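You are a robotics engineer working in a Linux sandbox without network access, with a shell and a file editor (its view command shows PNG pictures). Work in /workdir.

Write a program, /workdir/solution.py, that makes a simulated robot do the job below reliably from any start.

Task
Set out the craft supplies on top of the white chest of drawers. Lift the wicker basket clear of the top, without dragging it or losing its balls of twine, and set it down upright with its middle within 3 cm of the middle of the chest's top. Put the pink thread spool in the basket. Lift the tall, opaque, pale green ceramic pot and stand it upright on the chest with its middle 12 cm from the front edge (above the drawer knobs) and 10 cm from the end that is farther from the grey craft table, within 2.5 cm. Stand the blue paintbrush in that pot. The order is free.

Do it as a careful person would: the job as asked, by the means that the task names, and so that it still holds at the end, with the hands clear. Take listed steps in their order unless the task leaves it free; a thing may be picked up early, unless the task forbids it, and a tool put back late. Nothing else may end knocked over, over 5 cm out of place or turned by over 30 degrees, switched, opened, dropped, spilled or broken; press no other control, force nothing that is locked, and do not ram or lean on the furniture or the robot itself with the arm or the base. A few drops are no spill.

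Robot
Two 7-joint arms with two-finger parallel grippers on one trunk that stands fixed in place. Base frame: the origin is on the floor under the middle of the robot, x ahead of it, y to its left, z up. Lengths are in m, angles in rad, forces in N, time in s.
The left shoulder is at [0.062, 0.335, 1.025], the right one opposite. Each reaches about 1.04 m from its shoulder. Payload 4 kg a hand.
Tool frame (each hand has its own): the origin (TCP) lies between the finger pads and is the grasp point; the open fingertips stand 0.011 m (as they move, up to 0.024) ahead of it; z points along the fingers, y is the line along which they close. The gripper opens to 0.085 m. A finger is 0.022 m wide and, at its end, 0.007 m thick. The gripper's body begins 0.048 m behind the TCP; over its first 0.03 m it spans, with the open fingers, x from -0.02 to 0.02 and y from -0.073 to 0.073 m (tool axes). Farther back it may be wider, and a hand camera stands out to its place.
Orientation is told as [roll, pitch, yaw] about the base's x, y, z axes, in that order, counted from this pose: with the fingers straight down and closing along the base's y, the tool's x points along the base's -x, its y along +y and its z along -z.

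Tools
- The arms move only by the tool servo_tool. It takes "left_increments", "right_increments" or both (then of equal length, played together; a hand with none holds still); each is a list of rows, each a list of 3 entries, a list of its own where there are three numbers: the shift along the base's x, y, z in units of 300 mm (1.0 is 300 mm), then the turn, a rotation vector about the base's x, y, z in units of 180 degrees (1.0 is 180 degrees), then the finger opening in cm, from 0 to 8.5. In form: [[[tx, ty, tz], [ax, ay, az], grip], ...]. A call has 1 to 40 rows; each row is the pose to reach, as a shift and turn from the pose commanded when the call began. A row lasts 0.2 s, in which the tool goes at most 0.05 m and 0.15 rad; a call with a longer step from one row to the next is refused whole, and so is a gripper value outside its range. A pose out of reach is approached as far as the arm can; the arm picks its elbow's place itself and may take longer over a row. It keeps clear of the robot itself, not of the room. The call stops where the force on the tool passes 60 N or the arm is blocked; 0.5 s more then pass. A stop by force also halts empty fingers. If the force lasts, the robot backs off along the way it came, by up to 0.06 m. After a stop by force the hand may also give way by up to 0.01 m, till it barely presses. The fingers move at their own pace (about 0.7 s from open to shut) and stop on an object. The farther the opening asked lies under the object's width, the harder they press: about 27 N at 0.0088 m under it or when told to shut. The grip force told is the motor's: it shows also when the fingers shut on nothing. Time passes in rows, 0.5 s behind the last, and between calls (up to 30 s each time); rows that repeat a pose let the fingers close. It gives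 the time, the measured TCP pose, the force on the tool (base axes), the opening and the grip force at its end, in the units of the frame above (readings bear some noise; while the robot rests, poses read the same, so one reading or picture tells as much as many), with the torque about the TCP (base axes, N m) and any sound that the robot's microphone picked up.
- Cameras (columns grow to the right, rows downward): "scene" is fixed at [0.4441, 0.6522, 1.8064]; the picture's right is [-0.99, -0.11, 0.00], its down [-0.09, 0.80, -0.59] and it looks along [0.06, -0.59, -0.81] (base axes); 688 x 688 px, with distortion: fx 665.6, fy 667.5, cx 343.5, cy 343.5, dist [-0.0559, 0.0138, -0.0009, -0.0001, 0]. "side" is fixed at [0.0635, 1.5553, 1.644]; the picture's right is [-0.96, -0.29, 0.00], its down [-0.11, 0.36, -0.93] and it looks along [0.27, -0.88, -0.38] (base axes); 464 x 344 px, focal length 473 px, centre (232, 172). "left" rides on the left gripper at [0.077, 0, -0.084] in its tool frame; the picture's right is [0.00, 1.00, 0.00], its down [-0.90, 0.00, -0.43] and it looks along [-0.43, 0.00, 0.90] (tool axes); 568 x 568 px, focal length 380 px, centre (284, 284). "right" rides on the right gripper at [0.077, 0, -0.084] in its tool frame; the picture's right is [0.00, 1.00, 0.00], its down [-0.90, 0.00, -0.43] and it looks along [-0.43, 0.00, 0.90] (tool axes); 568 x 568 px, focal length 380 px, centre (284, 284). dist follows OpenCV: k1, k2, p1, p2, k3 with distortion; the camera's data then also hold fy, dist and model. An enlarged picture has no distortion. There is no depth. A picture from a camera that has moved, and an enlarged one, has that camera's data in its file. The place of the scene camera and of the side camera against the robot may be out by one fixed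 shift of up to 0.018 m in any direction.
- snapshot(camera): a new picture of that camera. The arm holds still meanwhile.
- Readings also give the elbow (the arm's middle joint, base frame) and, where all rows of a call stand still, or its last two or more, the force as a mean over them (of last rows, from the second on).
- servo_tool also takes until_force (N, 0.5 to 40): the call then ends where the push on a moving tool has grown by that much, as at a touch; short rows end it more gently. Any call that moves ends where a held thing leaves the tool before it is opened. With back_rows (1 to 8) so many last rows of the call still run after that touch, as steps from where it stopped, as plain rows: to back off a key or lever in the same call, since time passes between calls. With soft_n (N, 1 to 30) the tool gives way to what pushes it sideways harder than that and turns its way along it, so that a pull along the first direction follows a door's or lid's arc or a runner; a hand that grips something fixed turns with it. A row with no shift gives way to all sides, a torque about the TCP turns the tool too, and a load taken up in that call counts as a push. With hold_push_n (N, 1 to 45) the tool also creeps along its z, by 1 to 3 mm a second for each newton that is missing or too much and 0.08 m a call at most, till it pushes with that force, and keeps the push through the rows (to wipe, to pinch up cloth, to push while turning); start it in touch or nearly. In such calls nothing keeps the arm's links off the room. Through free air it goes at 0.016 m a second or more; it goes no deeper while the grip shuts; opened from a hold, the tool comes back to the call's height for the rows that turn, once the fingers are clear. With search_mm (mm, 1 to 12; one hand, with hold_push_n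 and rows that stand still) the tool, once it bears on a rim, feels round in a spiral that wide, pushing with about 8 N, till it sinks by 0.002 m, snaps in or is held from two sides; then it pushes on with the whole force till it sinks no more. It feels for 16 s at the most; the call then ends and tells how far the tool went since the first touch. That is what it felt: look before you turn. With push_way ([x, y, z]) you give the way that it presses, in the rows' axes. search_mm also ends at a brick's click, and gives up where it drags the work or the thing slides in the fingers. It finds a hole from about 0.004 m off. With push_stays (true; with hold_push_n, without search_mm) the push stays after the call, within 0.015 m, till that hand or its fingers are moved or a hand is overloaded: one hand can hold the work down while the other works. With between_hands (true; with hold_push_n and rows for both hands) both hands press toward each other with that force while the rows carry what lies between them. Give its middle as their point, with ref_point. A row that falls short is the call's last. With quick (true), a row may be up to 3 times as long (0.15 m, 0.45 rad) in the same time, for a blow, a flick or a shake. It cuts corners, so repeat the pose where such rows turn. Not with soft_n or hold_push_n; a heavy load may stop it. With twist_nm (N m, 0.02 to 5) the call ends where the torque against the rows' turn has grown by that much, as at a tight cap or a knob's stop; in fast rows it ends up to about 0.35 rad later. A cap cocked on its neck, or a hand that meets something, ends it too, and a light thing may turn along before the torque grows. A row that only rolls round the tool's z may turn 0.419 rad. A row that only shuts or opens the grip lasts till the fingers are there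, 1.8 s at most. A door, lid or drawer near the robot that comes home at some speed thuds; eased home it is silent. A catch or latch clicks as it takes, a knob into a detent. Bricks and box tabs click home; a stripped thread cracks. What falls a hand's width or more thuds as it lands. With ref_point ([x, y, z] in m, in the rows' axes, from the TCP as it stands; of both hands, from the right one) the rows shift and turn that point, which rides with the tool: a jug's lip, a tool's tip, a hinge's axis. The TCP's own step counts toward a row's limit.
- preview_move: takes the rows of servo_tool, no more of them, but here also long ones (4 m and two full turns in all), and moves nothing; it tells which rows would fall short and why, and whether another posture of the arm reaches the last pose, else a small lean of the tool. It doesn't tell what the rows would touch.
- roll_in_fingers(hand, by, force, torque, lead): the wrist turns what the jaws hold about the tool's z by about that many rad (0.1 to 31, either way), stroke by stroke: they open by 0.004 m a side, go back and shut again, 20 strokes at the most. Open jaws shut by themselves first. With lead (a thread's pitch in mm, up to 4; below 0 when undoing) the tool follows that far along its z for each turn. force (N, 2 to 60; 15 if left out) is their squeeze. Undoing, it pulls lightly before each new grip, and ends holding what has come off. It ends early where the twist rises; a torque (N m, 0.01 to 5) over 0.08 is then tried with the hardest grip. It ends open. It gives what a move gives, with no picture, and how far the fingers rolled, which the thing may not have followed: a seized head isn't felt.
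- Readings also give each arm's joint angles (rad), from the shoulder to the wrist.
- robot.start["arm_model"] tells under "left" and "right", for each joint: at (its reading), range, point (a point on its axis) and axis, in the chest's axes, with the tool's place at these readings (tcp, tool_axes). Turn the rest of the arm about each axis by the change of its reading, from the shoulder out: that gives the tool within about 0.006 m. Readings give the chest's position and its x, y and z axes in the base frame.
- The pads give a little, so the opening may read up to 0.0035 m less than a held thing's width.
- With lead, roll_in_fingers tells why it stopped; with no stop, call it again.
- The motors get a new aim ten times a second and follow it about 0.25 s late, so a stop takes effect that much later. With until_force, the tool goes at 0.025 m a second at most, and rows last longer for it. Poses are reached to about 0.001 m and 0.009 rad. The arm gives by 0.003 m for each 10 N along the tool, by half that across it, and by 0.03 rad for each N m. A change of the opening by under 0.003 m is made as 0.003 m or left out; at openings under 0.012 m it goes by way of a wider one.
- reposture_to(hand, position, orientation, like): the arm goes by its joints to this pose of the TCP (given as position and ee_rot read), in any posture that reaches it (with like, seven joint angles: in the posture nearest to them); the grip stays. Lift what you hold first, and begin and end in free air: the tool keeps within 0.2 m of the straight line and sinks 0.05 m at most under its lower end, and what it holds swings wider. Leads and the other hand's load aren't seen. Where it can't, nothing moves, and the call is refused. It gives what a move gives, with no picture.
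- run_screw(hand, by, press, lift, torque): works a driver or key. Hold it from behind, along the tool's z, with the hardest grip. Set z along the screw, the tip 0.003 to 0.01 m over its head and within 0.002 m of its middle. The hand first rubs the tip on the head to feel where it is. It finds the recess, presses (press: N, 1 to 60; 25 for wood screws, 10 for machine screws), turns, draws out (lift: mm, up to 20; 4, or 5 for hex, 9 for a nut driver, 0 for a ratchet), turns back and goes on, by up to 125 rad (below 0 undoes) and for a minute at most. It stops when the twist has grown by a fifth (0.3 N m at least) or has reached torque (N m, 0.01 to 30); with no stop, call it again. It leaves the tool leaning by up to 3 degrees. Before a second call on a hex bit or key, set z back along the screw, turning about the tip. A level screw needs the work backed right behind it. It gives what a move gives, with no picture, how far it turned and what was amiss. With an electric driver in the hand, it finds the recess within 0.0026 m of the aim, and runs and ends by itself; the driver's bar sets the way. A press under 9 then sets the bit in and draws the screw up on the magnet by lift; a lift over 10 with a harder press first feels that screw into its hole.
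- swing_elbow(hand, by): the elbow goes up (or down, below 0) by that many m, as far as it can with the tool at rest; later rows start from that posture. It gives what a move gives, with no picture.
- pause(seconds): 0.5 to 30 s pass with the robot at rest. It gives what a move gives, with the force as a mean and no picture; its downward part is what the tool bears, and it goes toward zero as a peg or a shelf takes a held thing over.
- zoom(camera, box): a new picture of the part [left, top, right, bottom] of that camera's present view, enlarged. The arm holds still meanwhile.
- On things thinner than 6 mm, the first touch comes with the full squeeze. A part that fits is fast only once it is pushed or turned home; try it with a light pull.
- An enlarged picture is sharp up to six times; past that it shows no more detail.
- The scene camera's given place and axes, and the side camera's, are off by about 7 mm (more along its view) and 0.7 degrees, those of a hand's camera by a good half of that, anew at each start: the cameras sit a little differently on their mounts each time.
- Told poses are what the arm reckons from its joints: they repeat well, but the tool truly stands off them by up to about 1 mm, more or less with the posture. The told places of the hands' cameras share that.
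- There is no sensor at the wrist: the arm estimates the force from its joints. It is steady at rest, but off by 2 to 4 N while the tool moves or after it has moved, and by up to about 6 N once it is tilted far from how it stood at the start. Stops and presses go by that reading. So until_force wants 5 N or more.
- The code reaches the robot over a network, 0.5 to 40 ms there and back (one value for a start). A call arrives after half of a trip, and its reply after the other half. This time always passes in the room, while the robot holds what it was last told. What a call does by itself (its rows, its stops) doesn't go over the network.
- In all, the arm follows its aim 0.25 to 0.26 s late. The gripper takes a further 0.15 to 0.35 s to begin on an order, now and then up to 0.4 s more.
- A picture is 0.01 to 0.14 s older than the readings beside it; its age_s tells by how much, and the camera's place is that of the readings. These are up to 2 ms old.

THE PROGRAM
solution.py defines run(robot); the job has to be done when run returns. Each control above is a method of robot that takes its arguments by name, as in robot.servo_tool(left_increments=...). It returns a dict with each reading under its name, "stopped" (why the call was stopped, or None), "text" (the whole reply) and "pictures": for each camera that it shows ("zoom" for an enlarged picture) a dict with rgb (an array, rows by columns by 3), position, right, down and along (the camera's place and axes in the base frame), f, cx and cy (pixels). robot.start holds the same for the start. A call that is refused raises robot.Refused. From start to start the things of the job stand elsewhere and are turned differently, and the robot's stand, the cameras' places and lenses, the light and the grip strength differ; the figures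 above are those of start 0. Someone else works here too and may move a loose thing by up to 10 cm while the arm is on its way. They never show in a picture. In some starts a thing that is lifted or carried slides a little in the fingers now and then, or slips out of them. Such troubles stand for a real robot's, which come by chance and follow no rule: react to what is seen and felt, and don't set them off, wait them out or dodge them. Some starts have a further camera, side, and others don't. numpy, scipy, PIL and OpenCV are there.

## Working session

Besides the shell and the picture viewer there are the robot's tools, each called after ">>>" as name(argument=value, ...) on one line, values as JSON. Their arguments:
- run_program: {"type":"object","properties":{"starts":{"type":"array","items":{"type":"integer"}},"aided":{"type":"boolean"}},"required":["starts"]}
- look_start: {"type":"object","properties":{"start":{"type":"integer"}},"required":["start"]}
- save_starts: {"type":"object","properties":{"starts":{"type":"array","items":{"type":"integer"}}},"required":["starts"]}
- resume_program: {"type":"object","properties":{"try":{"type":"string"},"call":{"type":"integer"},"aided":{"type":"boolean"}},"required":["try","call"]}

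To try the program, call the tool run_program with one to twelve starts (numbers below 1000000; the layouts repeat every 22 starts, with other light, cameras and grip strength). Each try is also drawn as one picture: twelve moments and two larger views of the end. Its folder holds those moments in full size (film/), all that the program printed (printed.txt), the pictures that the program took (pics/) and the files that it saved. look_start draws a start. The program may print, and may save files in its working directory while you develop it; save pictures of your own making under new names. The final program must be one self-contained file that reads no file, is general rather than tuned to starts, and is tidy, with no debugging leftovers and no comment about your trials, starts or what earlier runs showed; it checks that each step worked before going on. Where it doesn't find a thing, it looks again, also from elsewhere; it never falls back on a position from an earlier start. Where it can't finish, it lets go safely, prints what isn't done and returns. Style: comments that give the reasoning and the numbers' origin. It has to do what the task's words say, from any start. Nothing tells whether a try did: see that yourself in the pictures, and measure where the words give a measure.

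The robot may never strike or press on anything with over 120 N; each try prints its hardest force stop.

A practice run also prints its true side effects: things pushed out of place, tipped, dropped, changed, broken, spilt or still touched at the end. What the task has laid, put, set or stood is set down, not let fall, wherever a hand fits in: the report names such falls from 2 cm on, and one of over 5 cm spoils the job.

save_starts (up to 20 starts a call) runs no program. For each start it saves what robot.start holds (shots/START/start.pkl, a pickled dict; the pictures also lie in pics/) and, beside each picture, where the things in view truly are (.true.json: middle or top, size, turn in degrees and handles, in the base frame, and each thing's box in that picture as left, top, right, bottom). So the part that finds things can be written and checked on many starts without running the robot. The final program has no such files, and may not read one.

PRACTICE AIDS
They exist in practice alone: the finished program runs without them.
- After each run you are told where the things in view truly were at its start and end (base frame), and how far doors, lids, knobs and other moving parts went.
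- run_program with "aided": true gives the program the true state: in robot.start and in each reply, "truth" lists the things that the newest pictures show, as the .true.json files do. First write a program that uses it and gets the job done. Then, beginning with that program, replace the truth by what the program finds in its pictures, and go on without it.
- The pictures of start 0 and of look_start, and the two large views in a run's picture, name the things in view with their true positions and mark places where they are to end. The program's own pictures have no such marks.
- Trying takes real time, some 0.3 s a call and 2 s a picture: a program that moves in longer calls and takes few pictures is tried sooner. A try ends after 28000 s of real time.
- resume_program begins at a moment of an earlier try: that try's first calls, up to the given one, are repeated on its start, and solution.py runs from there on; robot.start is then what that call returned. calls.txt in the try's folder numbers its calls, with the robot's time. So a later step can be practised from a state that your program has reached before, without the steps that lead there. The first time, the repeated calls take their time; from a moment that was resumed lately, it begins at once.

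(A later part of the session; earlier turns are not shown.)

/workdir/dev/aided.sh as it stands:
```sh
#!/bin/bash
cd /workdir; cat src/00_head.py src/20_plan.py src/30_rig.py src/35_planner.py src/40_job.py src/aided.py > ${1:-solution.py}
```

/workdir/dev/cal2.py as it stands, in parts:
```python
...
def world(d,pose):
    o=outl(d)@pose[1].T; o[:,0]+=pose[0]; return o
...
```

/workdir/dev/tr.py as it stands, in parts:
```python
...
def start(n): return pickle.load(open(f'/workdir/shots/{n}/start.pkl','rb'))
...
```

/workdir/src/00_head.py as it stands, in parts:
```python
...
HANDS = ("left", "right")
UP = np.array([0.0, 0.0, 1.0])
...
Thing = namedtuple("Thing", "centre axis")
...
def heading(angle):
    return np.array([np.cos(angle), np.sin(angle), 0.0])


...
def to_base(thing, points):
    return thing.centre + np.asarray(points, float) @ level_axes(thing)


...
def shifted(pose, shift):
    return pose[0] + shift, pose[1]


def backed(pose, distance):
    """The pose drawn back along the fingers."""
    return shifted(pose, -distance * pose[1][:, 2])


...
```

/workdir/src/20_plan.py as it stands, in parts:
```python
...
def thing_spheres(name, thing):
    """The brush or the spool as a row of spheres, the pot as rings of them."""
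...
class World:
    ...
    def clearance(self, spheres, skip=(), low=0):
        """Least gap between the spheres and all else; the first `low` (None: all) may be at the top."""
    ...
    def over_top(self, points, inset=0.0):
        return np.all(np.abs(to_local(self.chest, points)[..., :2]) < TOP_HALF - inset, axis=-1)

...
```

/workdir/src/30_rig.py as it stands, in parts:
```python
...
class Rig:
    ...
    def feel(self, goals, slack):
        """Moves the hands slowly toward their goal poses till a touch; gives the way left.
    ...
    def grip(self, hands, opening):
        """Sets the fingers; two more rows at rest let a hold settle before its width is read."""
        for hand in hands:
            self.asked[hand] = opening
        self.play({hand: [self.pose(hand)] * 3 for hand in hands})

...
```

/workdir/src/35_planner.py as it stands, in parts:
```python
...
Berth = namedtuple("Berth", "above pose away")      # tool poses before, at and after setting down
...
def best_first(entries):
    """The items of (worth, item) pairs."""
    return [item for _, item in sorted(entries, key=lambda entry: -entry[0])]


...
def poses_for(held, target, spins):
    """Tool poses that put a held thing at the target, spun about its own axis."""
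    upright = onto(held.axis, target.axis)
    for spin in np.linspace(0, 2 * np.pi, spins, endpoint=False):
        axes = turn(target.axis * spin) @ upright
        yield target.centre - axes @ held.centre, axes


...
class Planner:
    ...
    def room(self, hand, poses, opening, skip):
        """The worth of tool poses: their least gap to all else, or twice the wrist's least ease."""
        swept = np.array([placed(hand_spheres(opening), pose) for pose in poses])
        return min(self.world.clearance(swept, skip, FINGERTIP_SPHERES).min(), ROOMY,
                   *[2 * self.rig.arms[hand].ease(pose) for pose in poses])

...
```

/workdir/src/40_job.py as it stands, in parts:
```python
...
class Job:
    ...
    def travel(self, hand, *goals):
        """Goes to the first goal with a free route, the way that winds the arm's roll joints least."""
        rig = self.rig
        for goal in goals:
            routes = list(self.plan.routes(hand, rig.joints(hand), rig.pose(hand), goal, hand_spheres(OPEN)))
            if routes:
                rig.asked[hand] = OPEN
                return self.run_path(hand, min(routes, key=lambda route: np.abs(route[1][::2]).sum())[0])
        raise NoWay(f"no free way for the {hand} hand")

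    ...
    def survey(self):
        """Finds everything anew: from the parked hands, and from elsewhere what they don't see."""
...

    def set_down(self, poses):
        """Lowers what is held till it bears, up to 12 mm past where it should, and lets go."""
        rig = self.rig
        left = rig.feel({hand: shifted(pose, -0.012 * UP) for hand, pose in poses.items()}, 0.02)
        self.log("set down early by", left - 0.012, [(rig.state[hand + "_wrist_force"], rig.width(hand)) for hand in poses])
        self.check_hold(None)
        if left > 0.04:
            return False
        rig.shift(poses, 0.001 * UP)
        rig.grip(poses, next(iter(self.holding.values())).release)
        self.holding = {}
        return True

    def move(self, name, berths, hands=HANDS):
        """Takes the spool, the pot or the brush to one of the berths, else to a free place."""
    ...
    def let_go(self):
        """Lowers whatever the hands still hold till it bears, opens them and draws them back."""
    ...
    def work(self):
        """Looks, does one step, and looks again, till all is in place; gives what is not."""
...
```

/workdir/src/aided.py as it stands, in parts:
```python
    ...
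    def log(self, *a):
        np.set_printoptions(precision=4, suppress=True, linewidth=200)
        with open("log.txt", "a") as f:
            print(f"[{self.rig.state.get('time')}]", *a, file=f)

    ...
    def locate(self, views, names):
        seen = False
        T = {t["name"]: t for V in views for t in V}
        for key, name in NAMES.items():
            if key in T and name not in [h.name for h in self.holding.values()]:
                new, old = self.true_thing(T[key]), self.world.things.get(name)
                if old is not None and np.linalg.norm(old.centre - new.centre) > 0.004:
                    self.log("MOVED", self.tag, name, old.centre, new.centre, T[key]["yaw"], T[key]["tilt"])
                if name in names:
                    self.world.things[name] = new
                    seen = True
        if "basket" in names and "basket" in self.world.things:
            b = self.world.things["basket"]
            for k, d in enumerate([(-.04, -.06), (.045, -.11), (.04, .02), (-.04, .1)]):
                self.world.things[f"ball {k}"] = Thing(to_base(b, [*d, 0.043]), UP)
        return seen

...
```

View /workdir/dev/a.jpg

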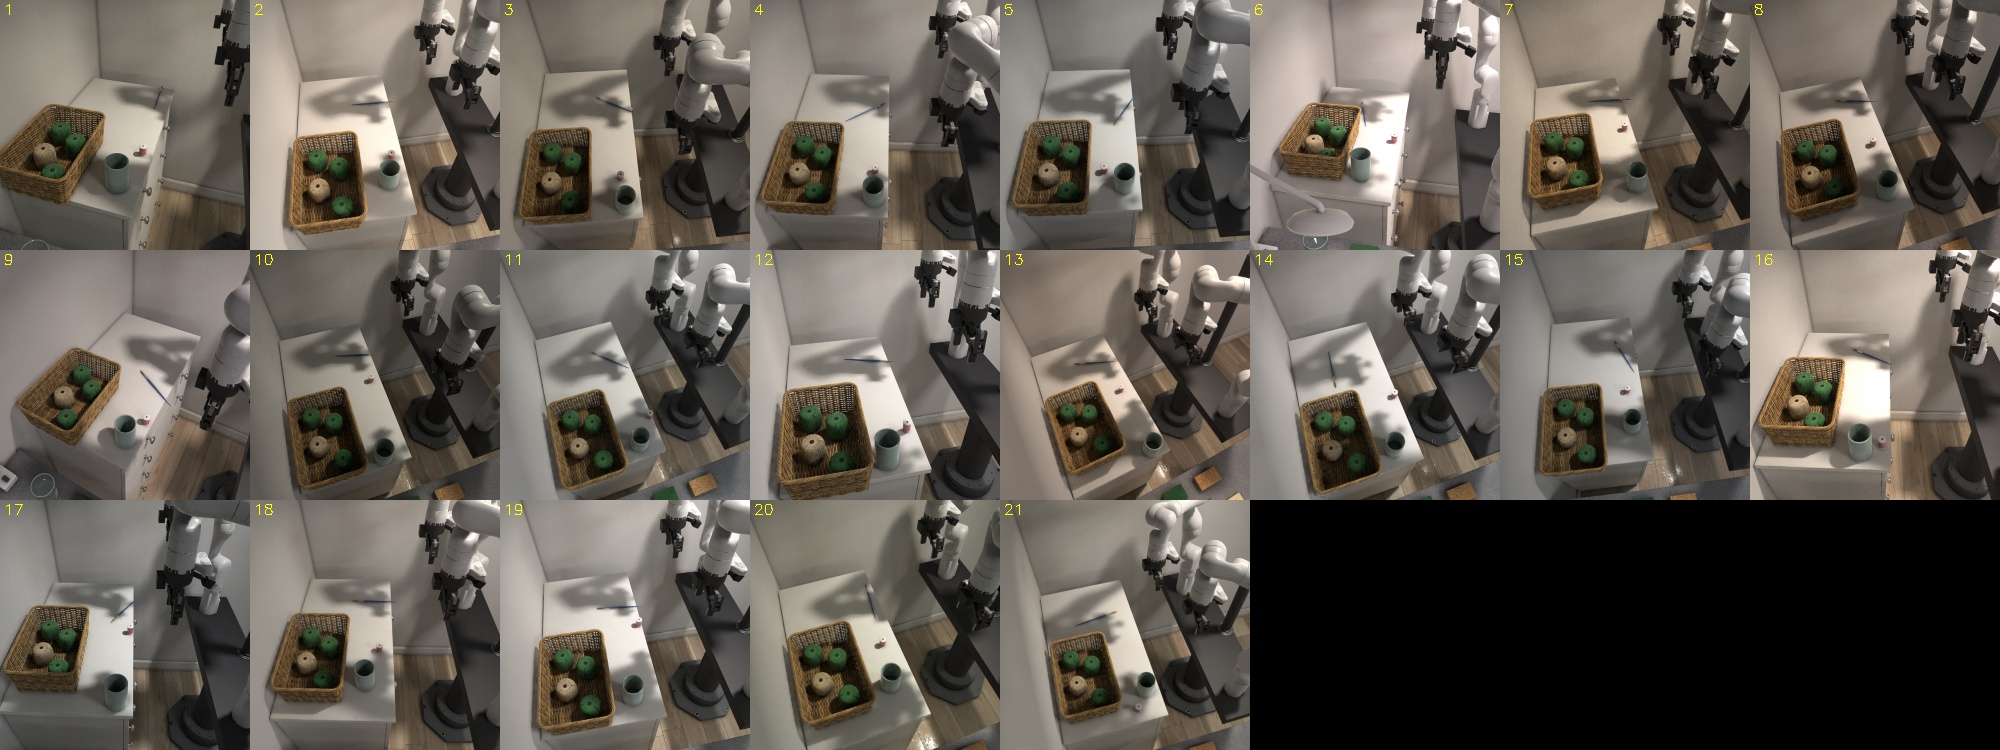

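View /workdir/dev/b.jpg

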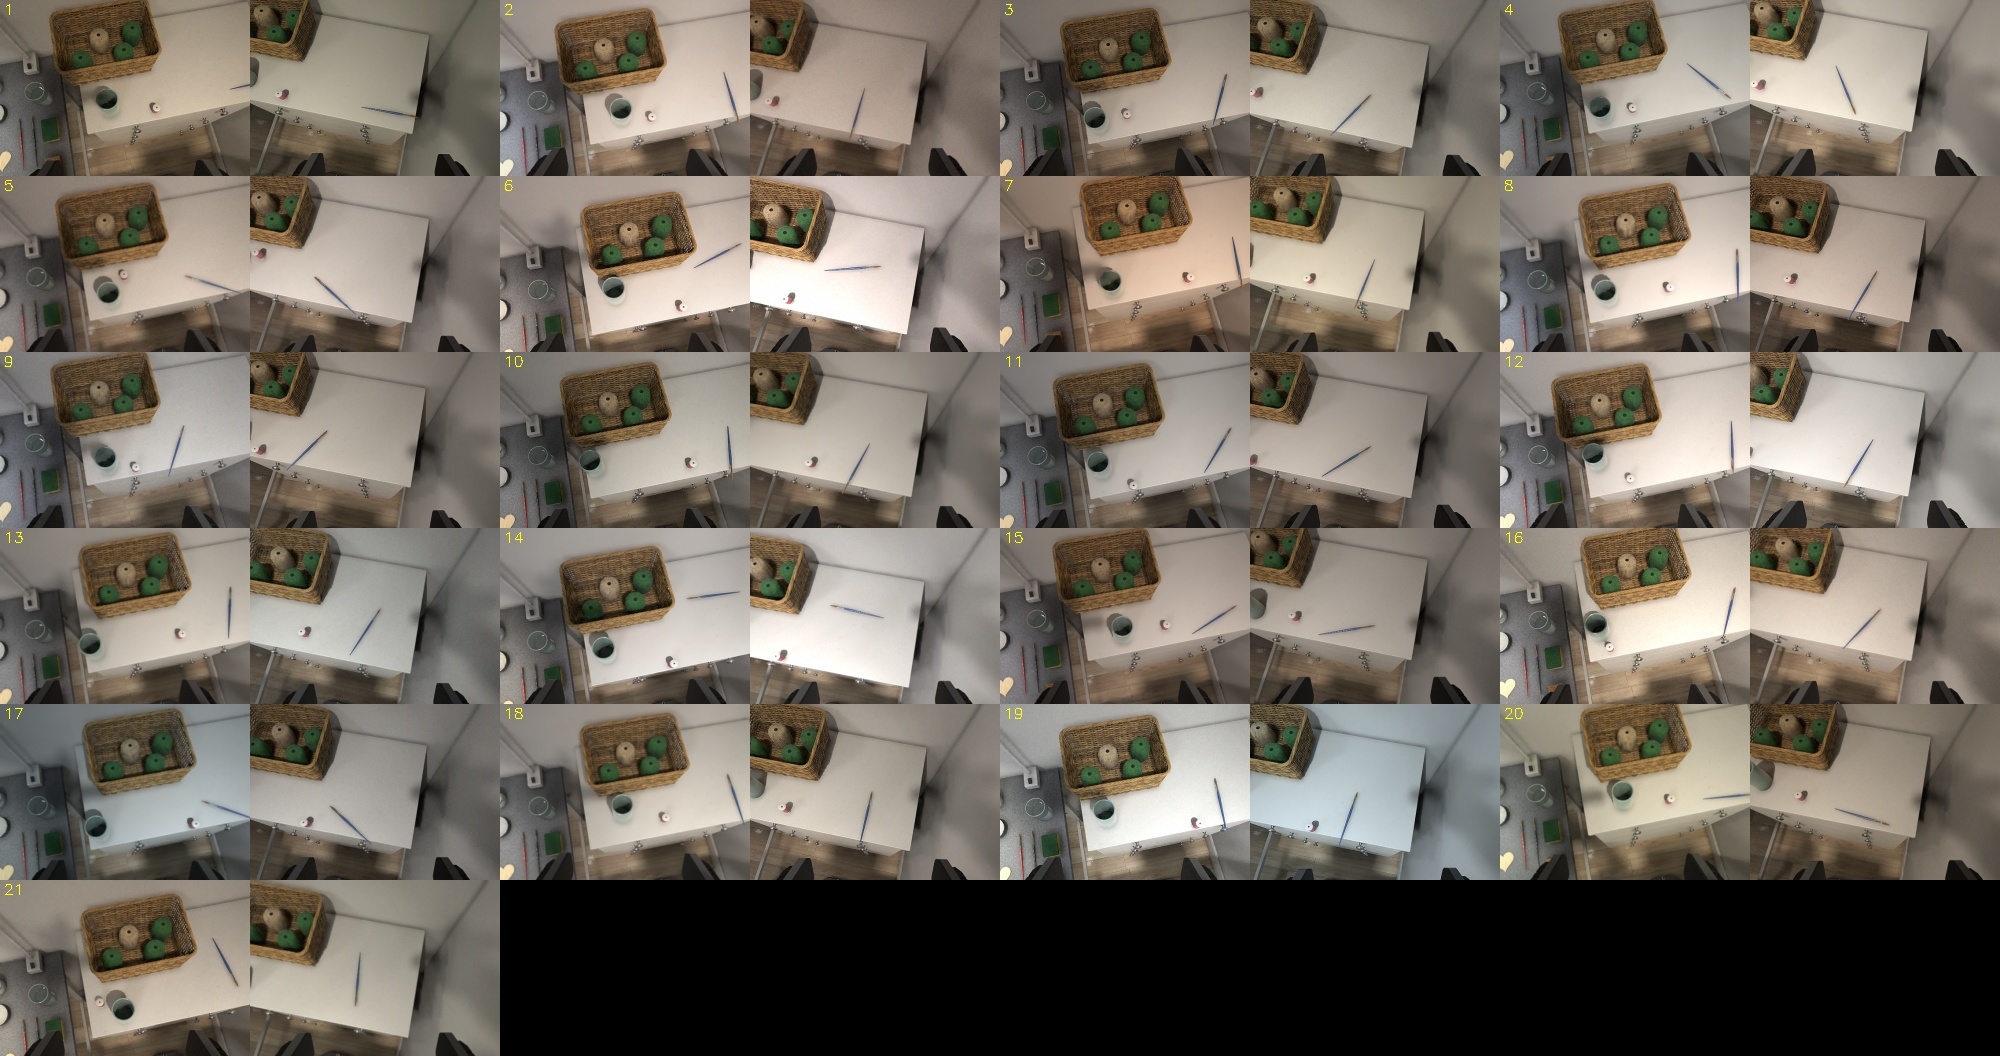

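```bash
cd /workdir; python - <<'E'
s=open('src/aided.py').read()
s=s.replace("        for hand in hands:\n            r = self.rig.robot.snapshot","        for hand in (*hands, \"scene\"):\n            r = self.rig.robot.snapshot")
s=s.replace('''                    self.log("MOVED", self.tag, name''','''                    self.moved = name
                    self.log("MOVED", self.tag, name''')
open('src/aided.py','w').write(s)
s=open('src/40_job.py').read()
s=s.replace('''    def set_down(self, poses):
        """Lowers what is held till it bears, up to 12 mm past where it should, and lets go."""''','''    def set_down(self, poses):
        """Lowers what is held till it bears, up to 12 mm past where it should, and lets go.

        It may have slid down in the fingers by as much as it was lifted; if it bears earlier
        than that, it has met something, and the hands keep it.
        """''')
s=s.replace('''        rig = self.rig
        left = rig.feel({hand: shifted(pose, -0.012 * UP)''','''        rig, hold = self.rig, next(iter(self.holding.values()))
        left = rig.feel({hand: shifted(pose, -0.012 * UP)''')
s=s.replace("        if left > 0.04:\n","        if left > hold.lift + 0.018:\n")
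s=s.replace("rig.grip(poses, next(iter(self.holding.values())).release)","rig.grip(poses, hold.release)")
open('src/40_job.py','w').write(s)
E
cat > dev/exp_mess.py <<'E'


def run(robot):
    job = Job(robot); rig, world, plan = job.rig, job.world, job.plan
    rng = np.random.default_rng(int(abs(robot.start["left_position"][1]) * 1e5 + robot.start["pictures"]["left"]["rgb"].sum()))
    def tipping(hand, start, hold, held):
        out = []
        for _ in range(300):
            b = world.things["basket"]
            place = to_base(b, [rng.uniform(-.19, -.145), rng.uniform(-.3, .08), 0.030])
            axis = np.cos(0.9) * UP - np.sin(0.9) * heading(rng.uniform(-1.6, 1.6))
            for pose in poses_for(held, Thing(place, axis), 12):
                if pose[1][2, 2] < -0.25 and pose[1][2, 0] > 0 and plan.room(hand, [pose], 0.05, ("spool",)) > 0.01 and world.clearance(thing_spheres("spool", Thing(place, axis)), ("spool",), None) > 0.02:
                    out.append(Berth(shifted(pose, 0.02 * UP), pose, shifted(pose, 0.08 * UP)))
                    break
            if len(out) > 5: break
        return out
    def anywhere(hand, start, hold, held):
        out = []
        for _ in range(300):
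            t = Thing(to_base(world.chest, [rng.uniform(-.17, .06), rng.uniform(-.33, 0), 0.005]), heading(rng.uniform(0, 6.3)))
            sp = thing_spheres("brush", t)
            if world.over_top(sp[3:-3, :3]).all() and world.clearance(sp, ("brush",), None) > 0.03:
                pose = best_first([(plan.room(hand, [p], 0.03, ("brush",)) * 3 - p[1][2, 2], p) for p in poses_for(held, t, 72)])[0]
                out.append(Berth(shifted(pose, 0.03 * UP), pose, backed(pose, 0.07)))
            if len(out) > 5: break
        return out
    job.look_ahead = lambda *a: None
    for name, berths, hands in (("spool", tipping, HANDS), ("brush", anywhere, ("right",))):
        for attempt in range(2):
            try:
                job.survey(); job.move(name, berths, hands); break
            except Setback as e:
                job.log("mess SETBACK", e); job.let_go()
    del job.look_ahead
    print("not done:", job.work())
E
cat src/00_head.py src/20_plan.py src/30_rig.py src/35_planner.py src/40_job.py src/aided.py dev/exp_mess.py > solution.py
```

```text
(no output)
```

>>> run_program(starts=[22,23,24], aided=true)

```text
start 22: the program ran to its end; ended at 821 s after 446 calls; force stops 0; side effects: none; picture: runs/013_start22/film.png
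truly, at the start (base frame, m): wicker basket middle [0.74, 0.16, 0.925], turned -90.0 degrees; chest of drawers top top [0.66, 0.0, 0.86], turned -90.0 degrees; thread spool middle [0.451, 0.062, 0.881], turned -105.0 degrees; brush pot middle [0.505, 0.273, 0.915], turned 48.0 degrees; art brush middle [0.562, -0.113, 0.865], turned -176.0 degrees
truly, at the end (base frame, m): wicker basket middle [0.74, 0.16, 0.925], turned -90.0 degrees; chest of drawers top top [0.66, 0.0, 0.86], turned -90.0 degrees; thread spool middle [0.452, 0.051, 0.874], turned 173.0 degrees; brush pot middle [0.505, 0.273, 0.915], turned 48.0 degrees; art brush middle [0.57, -0.12, 0.865], turned 150.0 degrees; ball of twine middle [0.7, 0.1, 0.903], turned -10.0 degrees; top chest drawer middle [0.594, 0.0, 0.732], slid to 0.0 (shut 0.0, open 0.343); ball of twine middle [0.785, 0.05, 0.903], turned 30.0 degrees; ball of twine middle [0.7, 0.26, 0.903], turned -90.0 degrees; ball of twine middle [0.78, 0.18, 0.903], turned -50.0 degrees
truly, parts that move: top chest drawer slides from 0 (shut) to 343 (open) mm: 0 at the start, 0 to 0 on the way, 0 at the end; second chest drawer slides from 0 (shut) to 343 (open) mm: 0 at the start, 0 to 0 on the way, 0 at the end
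Setback: the left hand has no hold on the spool.
Setback: the spool has been moved.
Setback: the left hand has no hold on the spool.
Setback: the left hand has no hold on the spool.
Setback: the left hand has no hold on the spool.
Setback: the left hand has no hold on the spool.
Setback: the left hand has no hold on the spool.
Setback: the left hand has no hold on the spool.
Setback: the left hand has no hold on the spool.
Setback: the left hand has no hold on the spool.
Setback: the left hand has no hold on the spool.
Setback: the left hand has no hold on the spool.
Setback: the left hand has no hold on the spool.
Setback: the left hand has no hold on the spool.
Setback: the left hand has no hold on the spool.
Setback: the left hand has no hold on the spool.
Setback: the left hand has no hold on the spool.
Setback: the left hand has no hold on the spool.
Setback: the left hand has no hold on the spool.
Setback: the left hand has no hold on the spool.
not done: ['spool', 'pot', 'brush', 'basket']

start 23: the program ran to its end; ended at 383 s after 206 calls; force stops 0; side effects: none; picture: runs/013_start23/film.png
truly, at the start (base frame, m): wicker basket middle [0.84, 0.265, 0.925], turned -90.0 degrees; chest of drawers top top [0.76, 0.0, 0.86], turned -90.0 degrees; thread spool middle [0.571, 0.131, 0.881], turned -180.0 degrees; brush pot middle [0.613, 0.299, 0.915], turned 92.0 degrees; art brush middle [0.599, -0.295, 0.865], turned -89.0 degrees
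truly, at the end (base frame, m): wicker basket middle [0.761, -0.001, 0.925], turned -90.0 degrees; chest of drawers top top [0.76, 0.0, 0.86], turned -90.0 degrees; thread spool middle [0.826, 0.113, 0.889], turned 157.0 degrees; brush pot middle [0.654, -0.299, 0.915], turned 49.0 degrees; art brush middle [0.655, -0.322, 0.964], turned -92.0 degrees
truly, parts that move: top chest drawer slides from 0 (shut) to 343 (open) mm: 0 at the start, 0 to 0 on the way, 0 at the end; second chest drawer slides from 0 (shut) to 343 (open) mm: 0 at the start, 0 to 0 on the way, 0 at the end; wide daylight lamp switch turns from -14 (shut) to 14 (open) degrees: 14 at the start, 14 to 14 on the way, 14 at the end
Setback: the pot has been moved.
not done: []

start 24: the program ran to its end; ended at 696 s after 454 calls; force stops 0; side effects: none; picture: runs/013_start24/film.png
truly, at the start (base frame, m): wicker basket middle [0.79, 0.261, 0.925], turned -90.0 degrees; chest of drawers top top [0.71, 0.0, 0.86], turned -90.0 degrees; thread spool middle [0.536, 0.156, 0.881], turned 57.0 degrees; brush pot middle [0.566, 0.264, 0.915], turned -176.0 degrees; art brush middle [0.56, -0.176, 0.865], turned 177.0 degrees
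truly, at the end (base frame, m): wicker basket middle [0.79, 0.261, 0.925], turned -90.0 degrees; chest of drawers top top [0.71, 0.0, 0.86], turned -90.0 degrees; thread spool middle [0.64, -0.032, 0.874], turned 96.0 degrees; brush pot middle [0.566, 0.264, 0.915], turned -176.0 degrees; art brush middle [0.62, -0.12, 0.865], turned 151.0 degrees; top chest drawer middle [0.644, 0.0, 0.732], slid to 0.0 (shut 0.0, open 0.343); ball of twine middle [0.75, 0.201, 0.903], turned -10.0 degrees; ball of twine middle [0.835, 0.151, 0.903], turned 30.0 degrees; ball of twine middle [0.83, 0.281, 0.903], turned -50.0 degrees; second chest drawer middle [0.643, 0.0, 0.553], slid to 0.0 (shut 0.0, open 0.343); ball of twine middle [0.75, 0.361, 0.903], turned -90.0 degrees
truly, parts that move: top chest drawer slides from 0 (shut) to 343 (open) mm: 0 at the start, 0 to 0 on the way, 0 at the end; second chest drawer slides from 0 (shut) to 343 (open) mm: 0 at the start, 0 to 0 on the way, 0 at the end; wide daylight lamp switch turns from -14 (shut) to 14 (open) degrees: 14 at the start, 14 to 14 on the way, 14 at the end
Setback: the left hand has no hold on the spool.
Setback: the left hand has no hold on the spool.
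Setback: the left hand has no hold on the spool.
Setback: the left hand has no hold on the spool.
Setback: the left hand has no hold on the spool.
Setback: the left hand has no hold on the spool.
Setback: the left hand has no hold on the spool.
Setback: the left hand has no hold on the spool.
Setback: the left hand has no hold on the spool.
Setback: the left hand has no hold on the spool.
Setback: the left hand has no hold on the spool.
Setback: the left hand has no hold on the spool.
Setback: the left hand has no hold on the spool.
Setback: the left hand has no hold on the spool.
Setback: the left hand has no hold on the spool.
Setback: the left hand has no hold on the spool.
Setback: the left hand has no hold on the spool.
Setback: the left hand has no hold on the spool.
Setback: the left hand has no hold on the spool.
Setback: the left hand has no hold on the spool.
not done: ['spool', 'pot', 'brush', 'basket']
```

```bash
cd /workdir; ls; ls src dev runs | head -100; wc -l src/*
```

```text
dev
pics
runs
shots
solution.py
src
src_v1
src_v2
start0
dev:
a.jpg
aid.py
aided.sh
b.jpg
berth.py
build.sh
cal.py
cal2.py
data.py
ds.py
exp_hold.py
exp_mess.py
fake.py
fake1.out
g.py
kin_test.py
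m_left_0.jpg
m_left_12.jpg
m_right_0.jpg
m_right_12.jpg
m_scene_0.jpg
m_scene_12.jpg
meas.py
mm.py
mont.py
sol.py
t1.py
t2.py
t3.py
tr.py
vm.py

runs:
003_start0
004_start1
005_start0
005_start1
005_start10
005_start16
005_start5
005_start6
006_start0
007_start1
007_start10
007_start11
007_start2
007_start3
007_start4
007_start5
007_start6
007_start7
007_start8
007_start9
008_start0
008_start1
008_start10
008_start11
008_start2
008_start3
008_start4
008_start5
008_start6
008_start7
008_start8
008_start9
009_start0
010_start1
010_start10
010_start11
010_start12
010_start2
010_start3
010_start4
010_start5
010_start6
010_start7
010_start8
010_start9
011_start13
011_start14
011_start15
011_start16
011_start17
011_start18
011_start19
011_start20
011_start21
011_start3
012_start11
012_start15
012_start17
012_start2
012_start3
013_start22
013_start23
013_start24

src:
00_head.py
  149 src/00_head.py
  153 src/10_view.py
  189 src/20_plan.py
   84 src/30_rig.py
  387 src/35_planner.py
  295 src/40_job.py
   72 src/aided.py
   48 src/probe1.py
 1377 total
```

```bash
cd /workdir; cat src/00_head.py src/10_view.py
```

```text
import itertools
from collections import namedtuple

import cv2
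import numpy as np
from scipy.optimize import least_squares
from scipy.spatial.transform import Rotation

HANDS = ("left", "right")
UP = np.array([0.0, 0.0, 1.0])
DOWN_POSE = np.diag([-1.0, 1.0, -1.0])      # tool axes at roll = pitch = yaw = 0
OPEN = 0.085
CAMERA = np.array([0.077, 0.0, -0.084])     # hand camera in the tool frame

# Sizes of the furniture and the things (m), measured on them. Where they are comes from the
# pictures alone. The chest's own axes: x from its front to its back, y toward the craft table.
TOP = 0.86
TOP_HALF = np.array([0.225, 0.40])
BACK_WALL, SIDE_WALL = 0.23, -0.515         # the room's corner in the chest's axes
POT_RADIUS, POT_INNER, POT_HEIGHT, POT_FLOOR = 0.037, 0.033, 0.11, 0.007
SPOOL_RADIUS, SPOOL_HEIGHT = 0.014, 0.043
BRUSH_RADIUS, BRUSH_LENGTH, HANDLE_LENGTH = 0.005, 0.225, 0.165
BALL_RADIUS, BALL_HEIGHT, BALLS = 0.0365, 0.043, 4      # the height of its middle over the top
BASKET_FOOT = np.array([0.157, 0.100])      # half length and half width at the foot ...
BASKET_RIM = np.array([0.1735, 0.118])      # ... and on the middle line of the rim
RIM_HEIGHT, RIM_RADIUS, RIM_CORNER, BASKET_FLOOR = 0.124, 0.006, 0.026, 0.008

# From the task: 12 cm from the front edge, 10 cm from the end away from the craft table.
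POT_GOAL = np.array([-TOP_HALF[0] + 0.12, -TOP_HALF[1] + 0.10])

# Middle and unit axis: a pot's points to its mouth, a brush's to its bristles. For the basket
# and the chest it is the middle of the foot or the top, and the level axis from front to back.
Thing = namedtuple("Thing", "centre axis")


class Setback(Exception):
    """A step did not work; the hands let go, and the job goes on from a fresh look."""


class NoWay(Setback):
    """No path was found, so nothing has moved."""


# ---------------------------------------------------------------- geometry

def turn(vector):
    """Rotation matrix of a rotation vector."""
    return cv2.Rodrigues(np.asarray(vector, float))[0]


def turn_between(start, end):
    """Rotation vector (base axes) that takes one set of axes to another."""
    return Rotation.from_matrix(end @ start.T).as_rotvec()


def onto(start, end):
    """The shortest rotation that takes one unit vector to another."""
    return Rotation.align_vectors([end], [start])[0].as_matrix()


def heading(angle):
    return np.array([np.cos(angle), np.sin(angle), 0.0])


def bearing(vector):
    return np.arctan2(vector[1], vector[0])


def wrapped(angle):
    return (angle + np.pi) % (2 * np.pi) - np.pi


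def unit(vector):
    return vector / np.linalg.norm(vector)


def apart(a, b):
    """Level distance."""
    return np.hypot(a[0] - b[0], a[1] - b[1])


def standing(thing):
    return abs(thing.axis[2]) > 0.7


def level_axes(thing):
    """Rows: the x, y and z axes of the chest or the basket."""
    return np.stack([thing.axis, np.cross(UP, thing.axis), UP])


def to_local(thing, points):
    return (points - thing.centre) @ level_axes(thing).T


def to_base(thing, points):
    return thing.centre + np.asarray(points, float) @ level_axes(thing)


def tool_axes(azimuth, tilt):
    """Fingers pointing `tilt` from straight down toward `azimuth`, closing level, camera on top."""
    z = np.sin(tilt) * heading(azimuth) - np.cos(tilt) * UP
    x = np.cos(tilt) * heading(azimuth) + np.sin(tilt) * UP
    return np.stack([x, np.cross(z, x), z], axis=1)


def split_axes(axes):
    """Tool axes as (lean x, lean y, spin): a spin about the vertical, then the shortest lean."""
    pivot = np.cross(-UP, axes[:, 2])
    size = np.linalg.norm(pivot)
    lean = pivot * np.arctan2(size, -axes[2, 2]) / max(size, 1e-9)
    return np.array([lean[0], lean[1], bearing(turn(-lean) @ axes[:, 0])])


def join_axes(parts):
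    return turn([parts[0], parts[1], 0.0]) @ tool_axes(parts[2], 0.0)


def line(start, end, laps=0, step=0.03):
    """Poses (place, axes) along a straight line; `laps` adds whole turns to the shortest spin.

    Steps of 0.03 m and 0.11 rad stay well under what a row may take (0.05 m, 0.15 rad).
    """
    a, b = split_axes(start[1]), split_axes(end[1])
    b[2] = a[2] + wrapped(b[2] - a[2]) + 2 * np.pi * laps
    swing = np.linalg.norm(b[:2] - a[:2]) + abs(b[2] - a[2])
    count = int(max(np.linalg.norm(end[0] - start[0]) / step, swing / 0.11)) + 1
    return [(start[0] + (end[0] - start[0]) * k / count, join_axes(a + (b - a) * k / count))
            for k in range(1, count + 1)]


def chain(poses, step=0.03):
    return [pose for a, b in zip(poses, poses[1:]) for pose in line(a, b, step=step)]


def shifted(pose, shift):
    return pose[0] + shift, pose[1]


def backed(pose, distance):
    """The pose drawn back along the fingers."""
    return shifted(pose, -distance * pose[1][:, 2])


def in_hand(thing, pose):
    return Thing((thing.centre - pose[0]) @ pose[1], thing.axis @ pose[1])


def from_hand(held, pose):
    return Thing(pose[0] + pose[1] @ held.centre, pose[1] @ held.axis)


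# ---------------------------------------------------------------- pictures

class View:
    """One picture with its camera; `fix` is a shift and a turn in the camera's own axes."""

    def __init__(self, picture, fix=np.zeros(6)):
        self.picture = picture
        self.rgb = cv2.GaussianBlur(picture["rgb"].astype(np.float32), (0, 0), 0.7)
        self.f = np.array([picture["f"], picture.get("fy", picture["f"])])
        self.centre = np.array([picture["cx"], picture["cy"]]) - 0.5
        self.dist = np.array(picture.get("dist", np.zeros(5)), float)
        self.usable = np.ones(self.rgb.shape[:2], np.uint8)
        self.mount(fix)

    def mount(self, fix):
        told = np.stack([self.picture[key] for key in ("right", "down", "along")], axis=1)
        self.position = np.array(self.picture["position"]) + told @ fix[:3]
        self.axes = told @ turn(fix[3:])

    def project(self, points):
        local = (points - self.position) @ self.axes
        flat = local[..., :2] / np.maximum(local[..., 2:], 1e-3)
        radius = np.minimum((flat ** 2).sum(axis=-1, keepdims=True), 1.0)
        return self.centre + self.f * flat * (1 + radius * (self.dist[0] + radius * self.dist[1]))

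    def on_level(self, pixels, height):
        """Where the rays of these pixels meet the level plane at this height."""
        flat = (np.asarray(pixels, float) - self.centre) / self.f
        radius = (flat ** 2).sum(axis=-1, keepdims=True)
        flat = flat / (1 + radius * (self.dist[0] + radius * self.dist[1]))
        rays = np.concatenate([flat, np.ones_like(radius)], axis=-1) @ self.axes.T
        return self.position + rays * (height - self.position[2]) / np.minimum(rays[..., 2:], -1e-3)

    def sees(self, points):
        return sample(self.usable, self.project(points), cv2.INTER_NEAREST) > 0

    def scale(self, point):
        """Pixels to the metre at this point."""
        return self.f[0] / max((point - self.position) @ self.axes[:, 2], 1e-3)


def sample(image, pixels, method=cv2.INTER_LINEAR):
    """Image values at an array of pixels of any shape; 0 outside the image."""
    flat = pixels.reshape(-1, 2).astype(np.float32)
    count = len(flat)
    grid = np.concatenate([flat, np.zeros((-count % 1024 + 1024, 2), np.float32)]).reshape(-1, 1024, 2)
    values = cv2.remap(image, grid, None, method)
    return values.reshape(-1, *image.shape[2:])[:count].reshape(*pixels.shape[:-1], *image.shape[2:])


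def stroke(start, end, count):
    """Outline samples (point, tangent) along a straight edge."""
    start, end = np.asarray(start, float), np.asarray(end, float)
    points = start + (end - start) * ((np.arange(count) + 0.5) / count)[:, None]
    return np.stack([points, np.broadcast_to((end - start) / np.linalg.norm(end - start), points.shape)], axis=1)


def outline_pixels(view, outline):
    """Pixels of outline samples and their normals, which point to the left of the edge's run."""
    pixels = view.project(outline[..., 0, :])
    run = view.project(outline[..., 0, :] + 1e-3 * outline[..., 1, :]) - pixels
    run /= np.linalg.norm(run, axis=-1, keepdims=True) + 1e-9
    return pixels, np.stack([run[..., 1], -run[..., 0]], axis=-1)


def edge_support(view, channel, outline, full, width=1.5):
    """For each sample, 0..1: how clearly the channel rises to the left of it (1 from `full` on)."""
    pixels, normals = outline_pixels(view, outline)
    rise = sample(channel, pixels + width * normals) - sample(channel, pixels - width * normals)
    seen = sample(view.usable, pixels, cv2.INTER_NEAREST)
    return np.clip(rise / full, -0.3, 1.0) * seen


def fit_outline(sights, guess, prior, spread, reaches=(4, 2)):
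    """Least squares of model outlines against the edges near them.

    Each sight is (view, channel, least rise, outline of the parameters). Gives the parameters
    and the share of the samples in view that ended within a pixel of an edge.
    """
    values = np.array(guess, float)
    for reach in reaches:
        steps = np.arange(-reach - 1, reach + 1.01, 0.5)
        found, in_view = [], 0
        for view, channel, least, model in sights:
            pixels, normals = outline_pixels(view, model(values))
            across = pixels[:, None] + steps[:, None] * normals[:, None]
            profile = sample(channel, across)
            rise = profile[:, 4:] - profile[:, :-4]
            peak = np.clip(rise.argmax(axis=1), 1, rise.shape[1] - 2)
            before, best, after = (rise[np.arange(len(peak)), peak + k] for k in (-1, 0, 1))
            offset = steps[peak + 2] + 0.25 * (before - after) / np.minimum(before + after - 2 * best, -1e-6)
            seen = sample(view.usable, across, cv2.INTER_NEAREST).min(axis=1) > 0
            good = seen & (best > least) & (best >= np.maximum(before, after))
            in_view += seen.sum()
            found.append((view, model, good, (pixels + offset[:, None] * normals)[good], normals[good]))

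        def misses(trial):
            parts = [((view.project(model(trial)[good, 0]) - edge) * normals).sum(axis=1)
                     for view, model, good, edge, normals in found]
            return np.concatenate(parts + [0.5 * (trial - prior) / spread])

        result = least_squares(misses, values, loss="soft_l1", f_scale=0.7, x_scale=spread, max_nfev=15)
        values = result.x
    return values, (np.abs(result.fun[:-len(values)]) < 1.0).sum() / max(in_view, 1)


def brightness(view):
    """Log brightness: an edge is as strong in shadow as in light."""
    return np.log(view.rgb.mean(axis=2) + 12.0)


def pad_outline():
    """Edges of the two open finger pads in the tool frame, brighter side on the left.

    Sizes are measured on the gripper: the pad's dark rubber lies on a grey plate, behind which
    the black finger begins. The rubber's edges are rounded, so they show 1 mm inside the
    22 mm width and the 11 mm tip.
    """
    face, plate, back = OPEN / 2, 0.0442, 0.0495
    near, far, tip, root = 0.0112, -0.0101, 0.0097, -0.0271
    one = np.concatenate([
        stroke([far, face, -0.0225], [far, face, 0.006], 24),
        stroke([-0.007, face, tip], [0.007, face, tip], 16),
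        stroke([near, plate, 0.009], [near, plate, -0.0245], 24),
        stroke([near, back, -0.0245], [near, back, -0.003], 16),
        stroke([near, plate + 0.001, root], [near, back - 0.001, root], 6)])
    return np.concatenate([one, one * [[1, -1, 1], [-1, 1, -1]]])


def calibrate_on_pads(view, pose):
    """How a hand camera truly sits on its mount, from where it sees its own open fingers."""
    pads = pad_outline() @ pose[1].T
    pads[:, 0] += pose[0]
    view.mount(np.zeros(6))
    channel = brightness(view)

    def seen_from(fix):
        # Moving the pads against the camera shows the same as moving the camera.
        moved = (pads - [view.position, np.zeros(3)]) @ view.axes
        moved[:, 0] -= fix[:3]
        return moved @ turn(fix[3:]) @ view.axes.T + [view.position, np.zeros(3)]

    shift = np.zeros(3)
    for span, step, width in ((0.016, 0.001, 3.0), (0.0012, 0.0003, 1.5)):
        grid = shift + np.array(list(itertools.product(np.arange(-span, span + 1e-6, step), repeat=3)))
        trials = np.repeat(pads[None, ::2], len(grid), axis=0)
        trials[:, :, 0] -= (grid @ view.axes.T)[:, None]
        shift = grid[edge_support(view, channel, trials, 0.4, width).mean(axis=1).argmax()]
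    # The mounts are said to vary by about 4 mm and 0.4 degrees.
    spread = np.array([0.003, 0.003, 0.005, 0.002, 0.002, 0.003])
    return fit_outline([(view, channel, 0.08, seen_from)], np.r_[shift, 0, 0, 0], np.zeros(6), spread, (3, 2))
```

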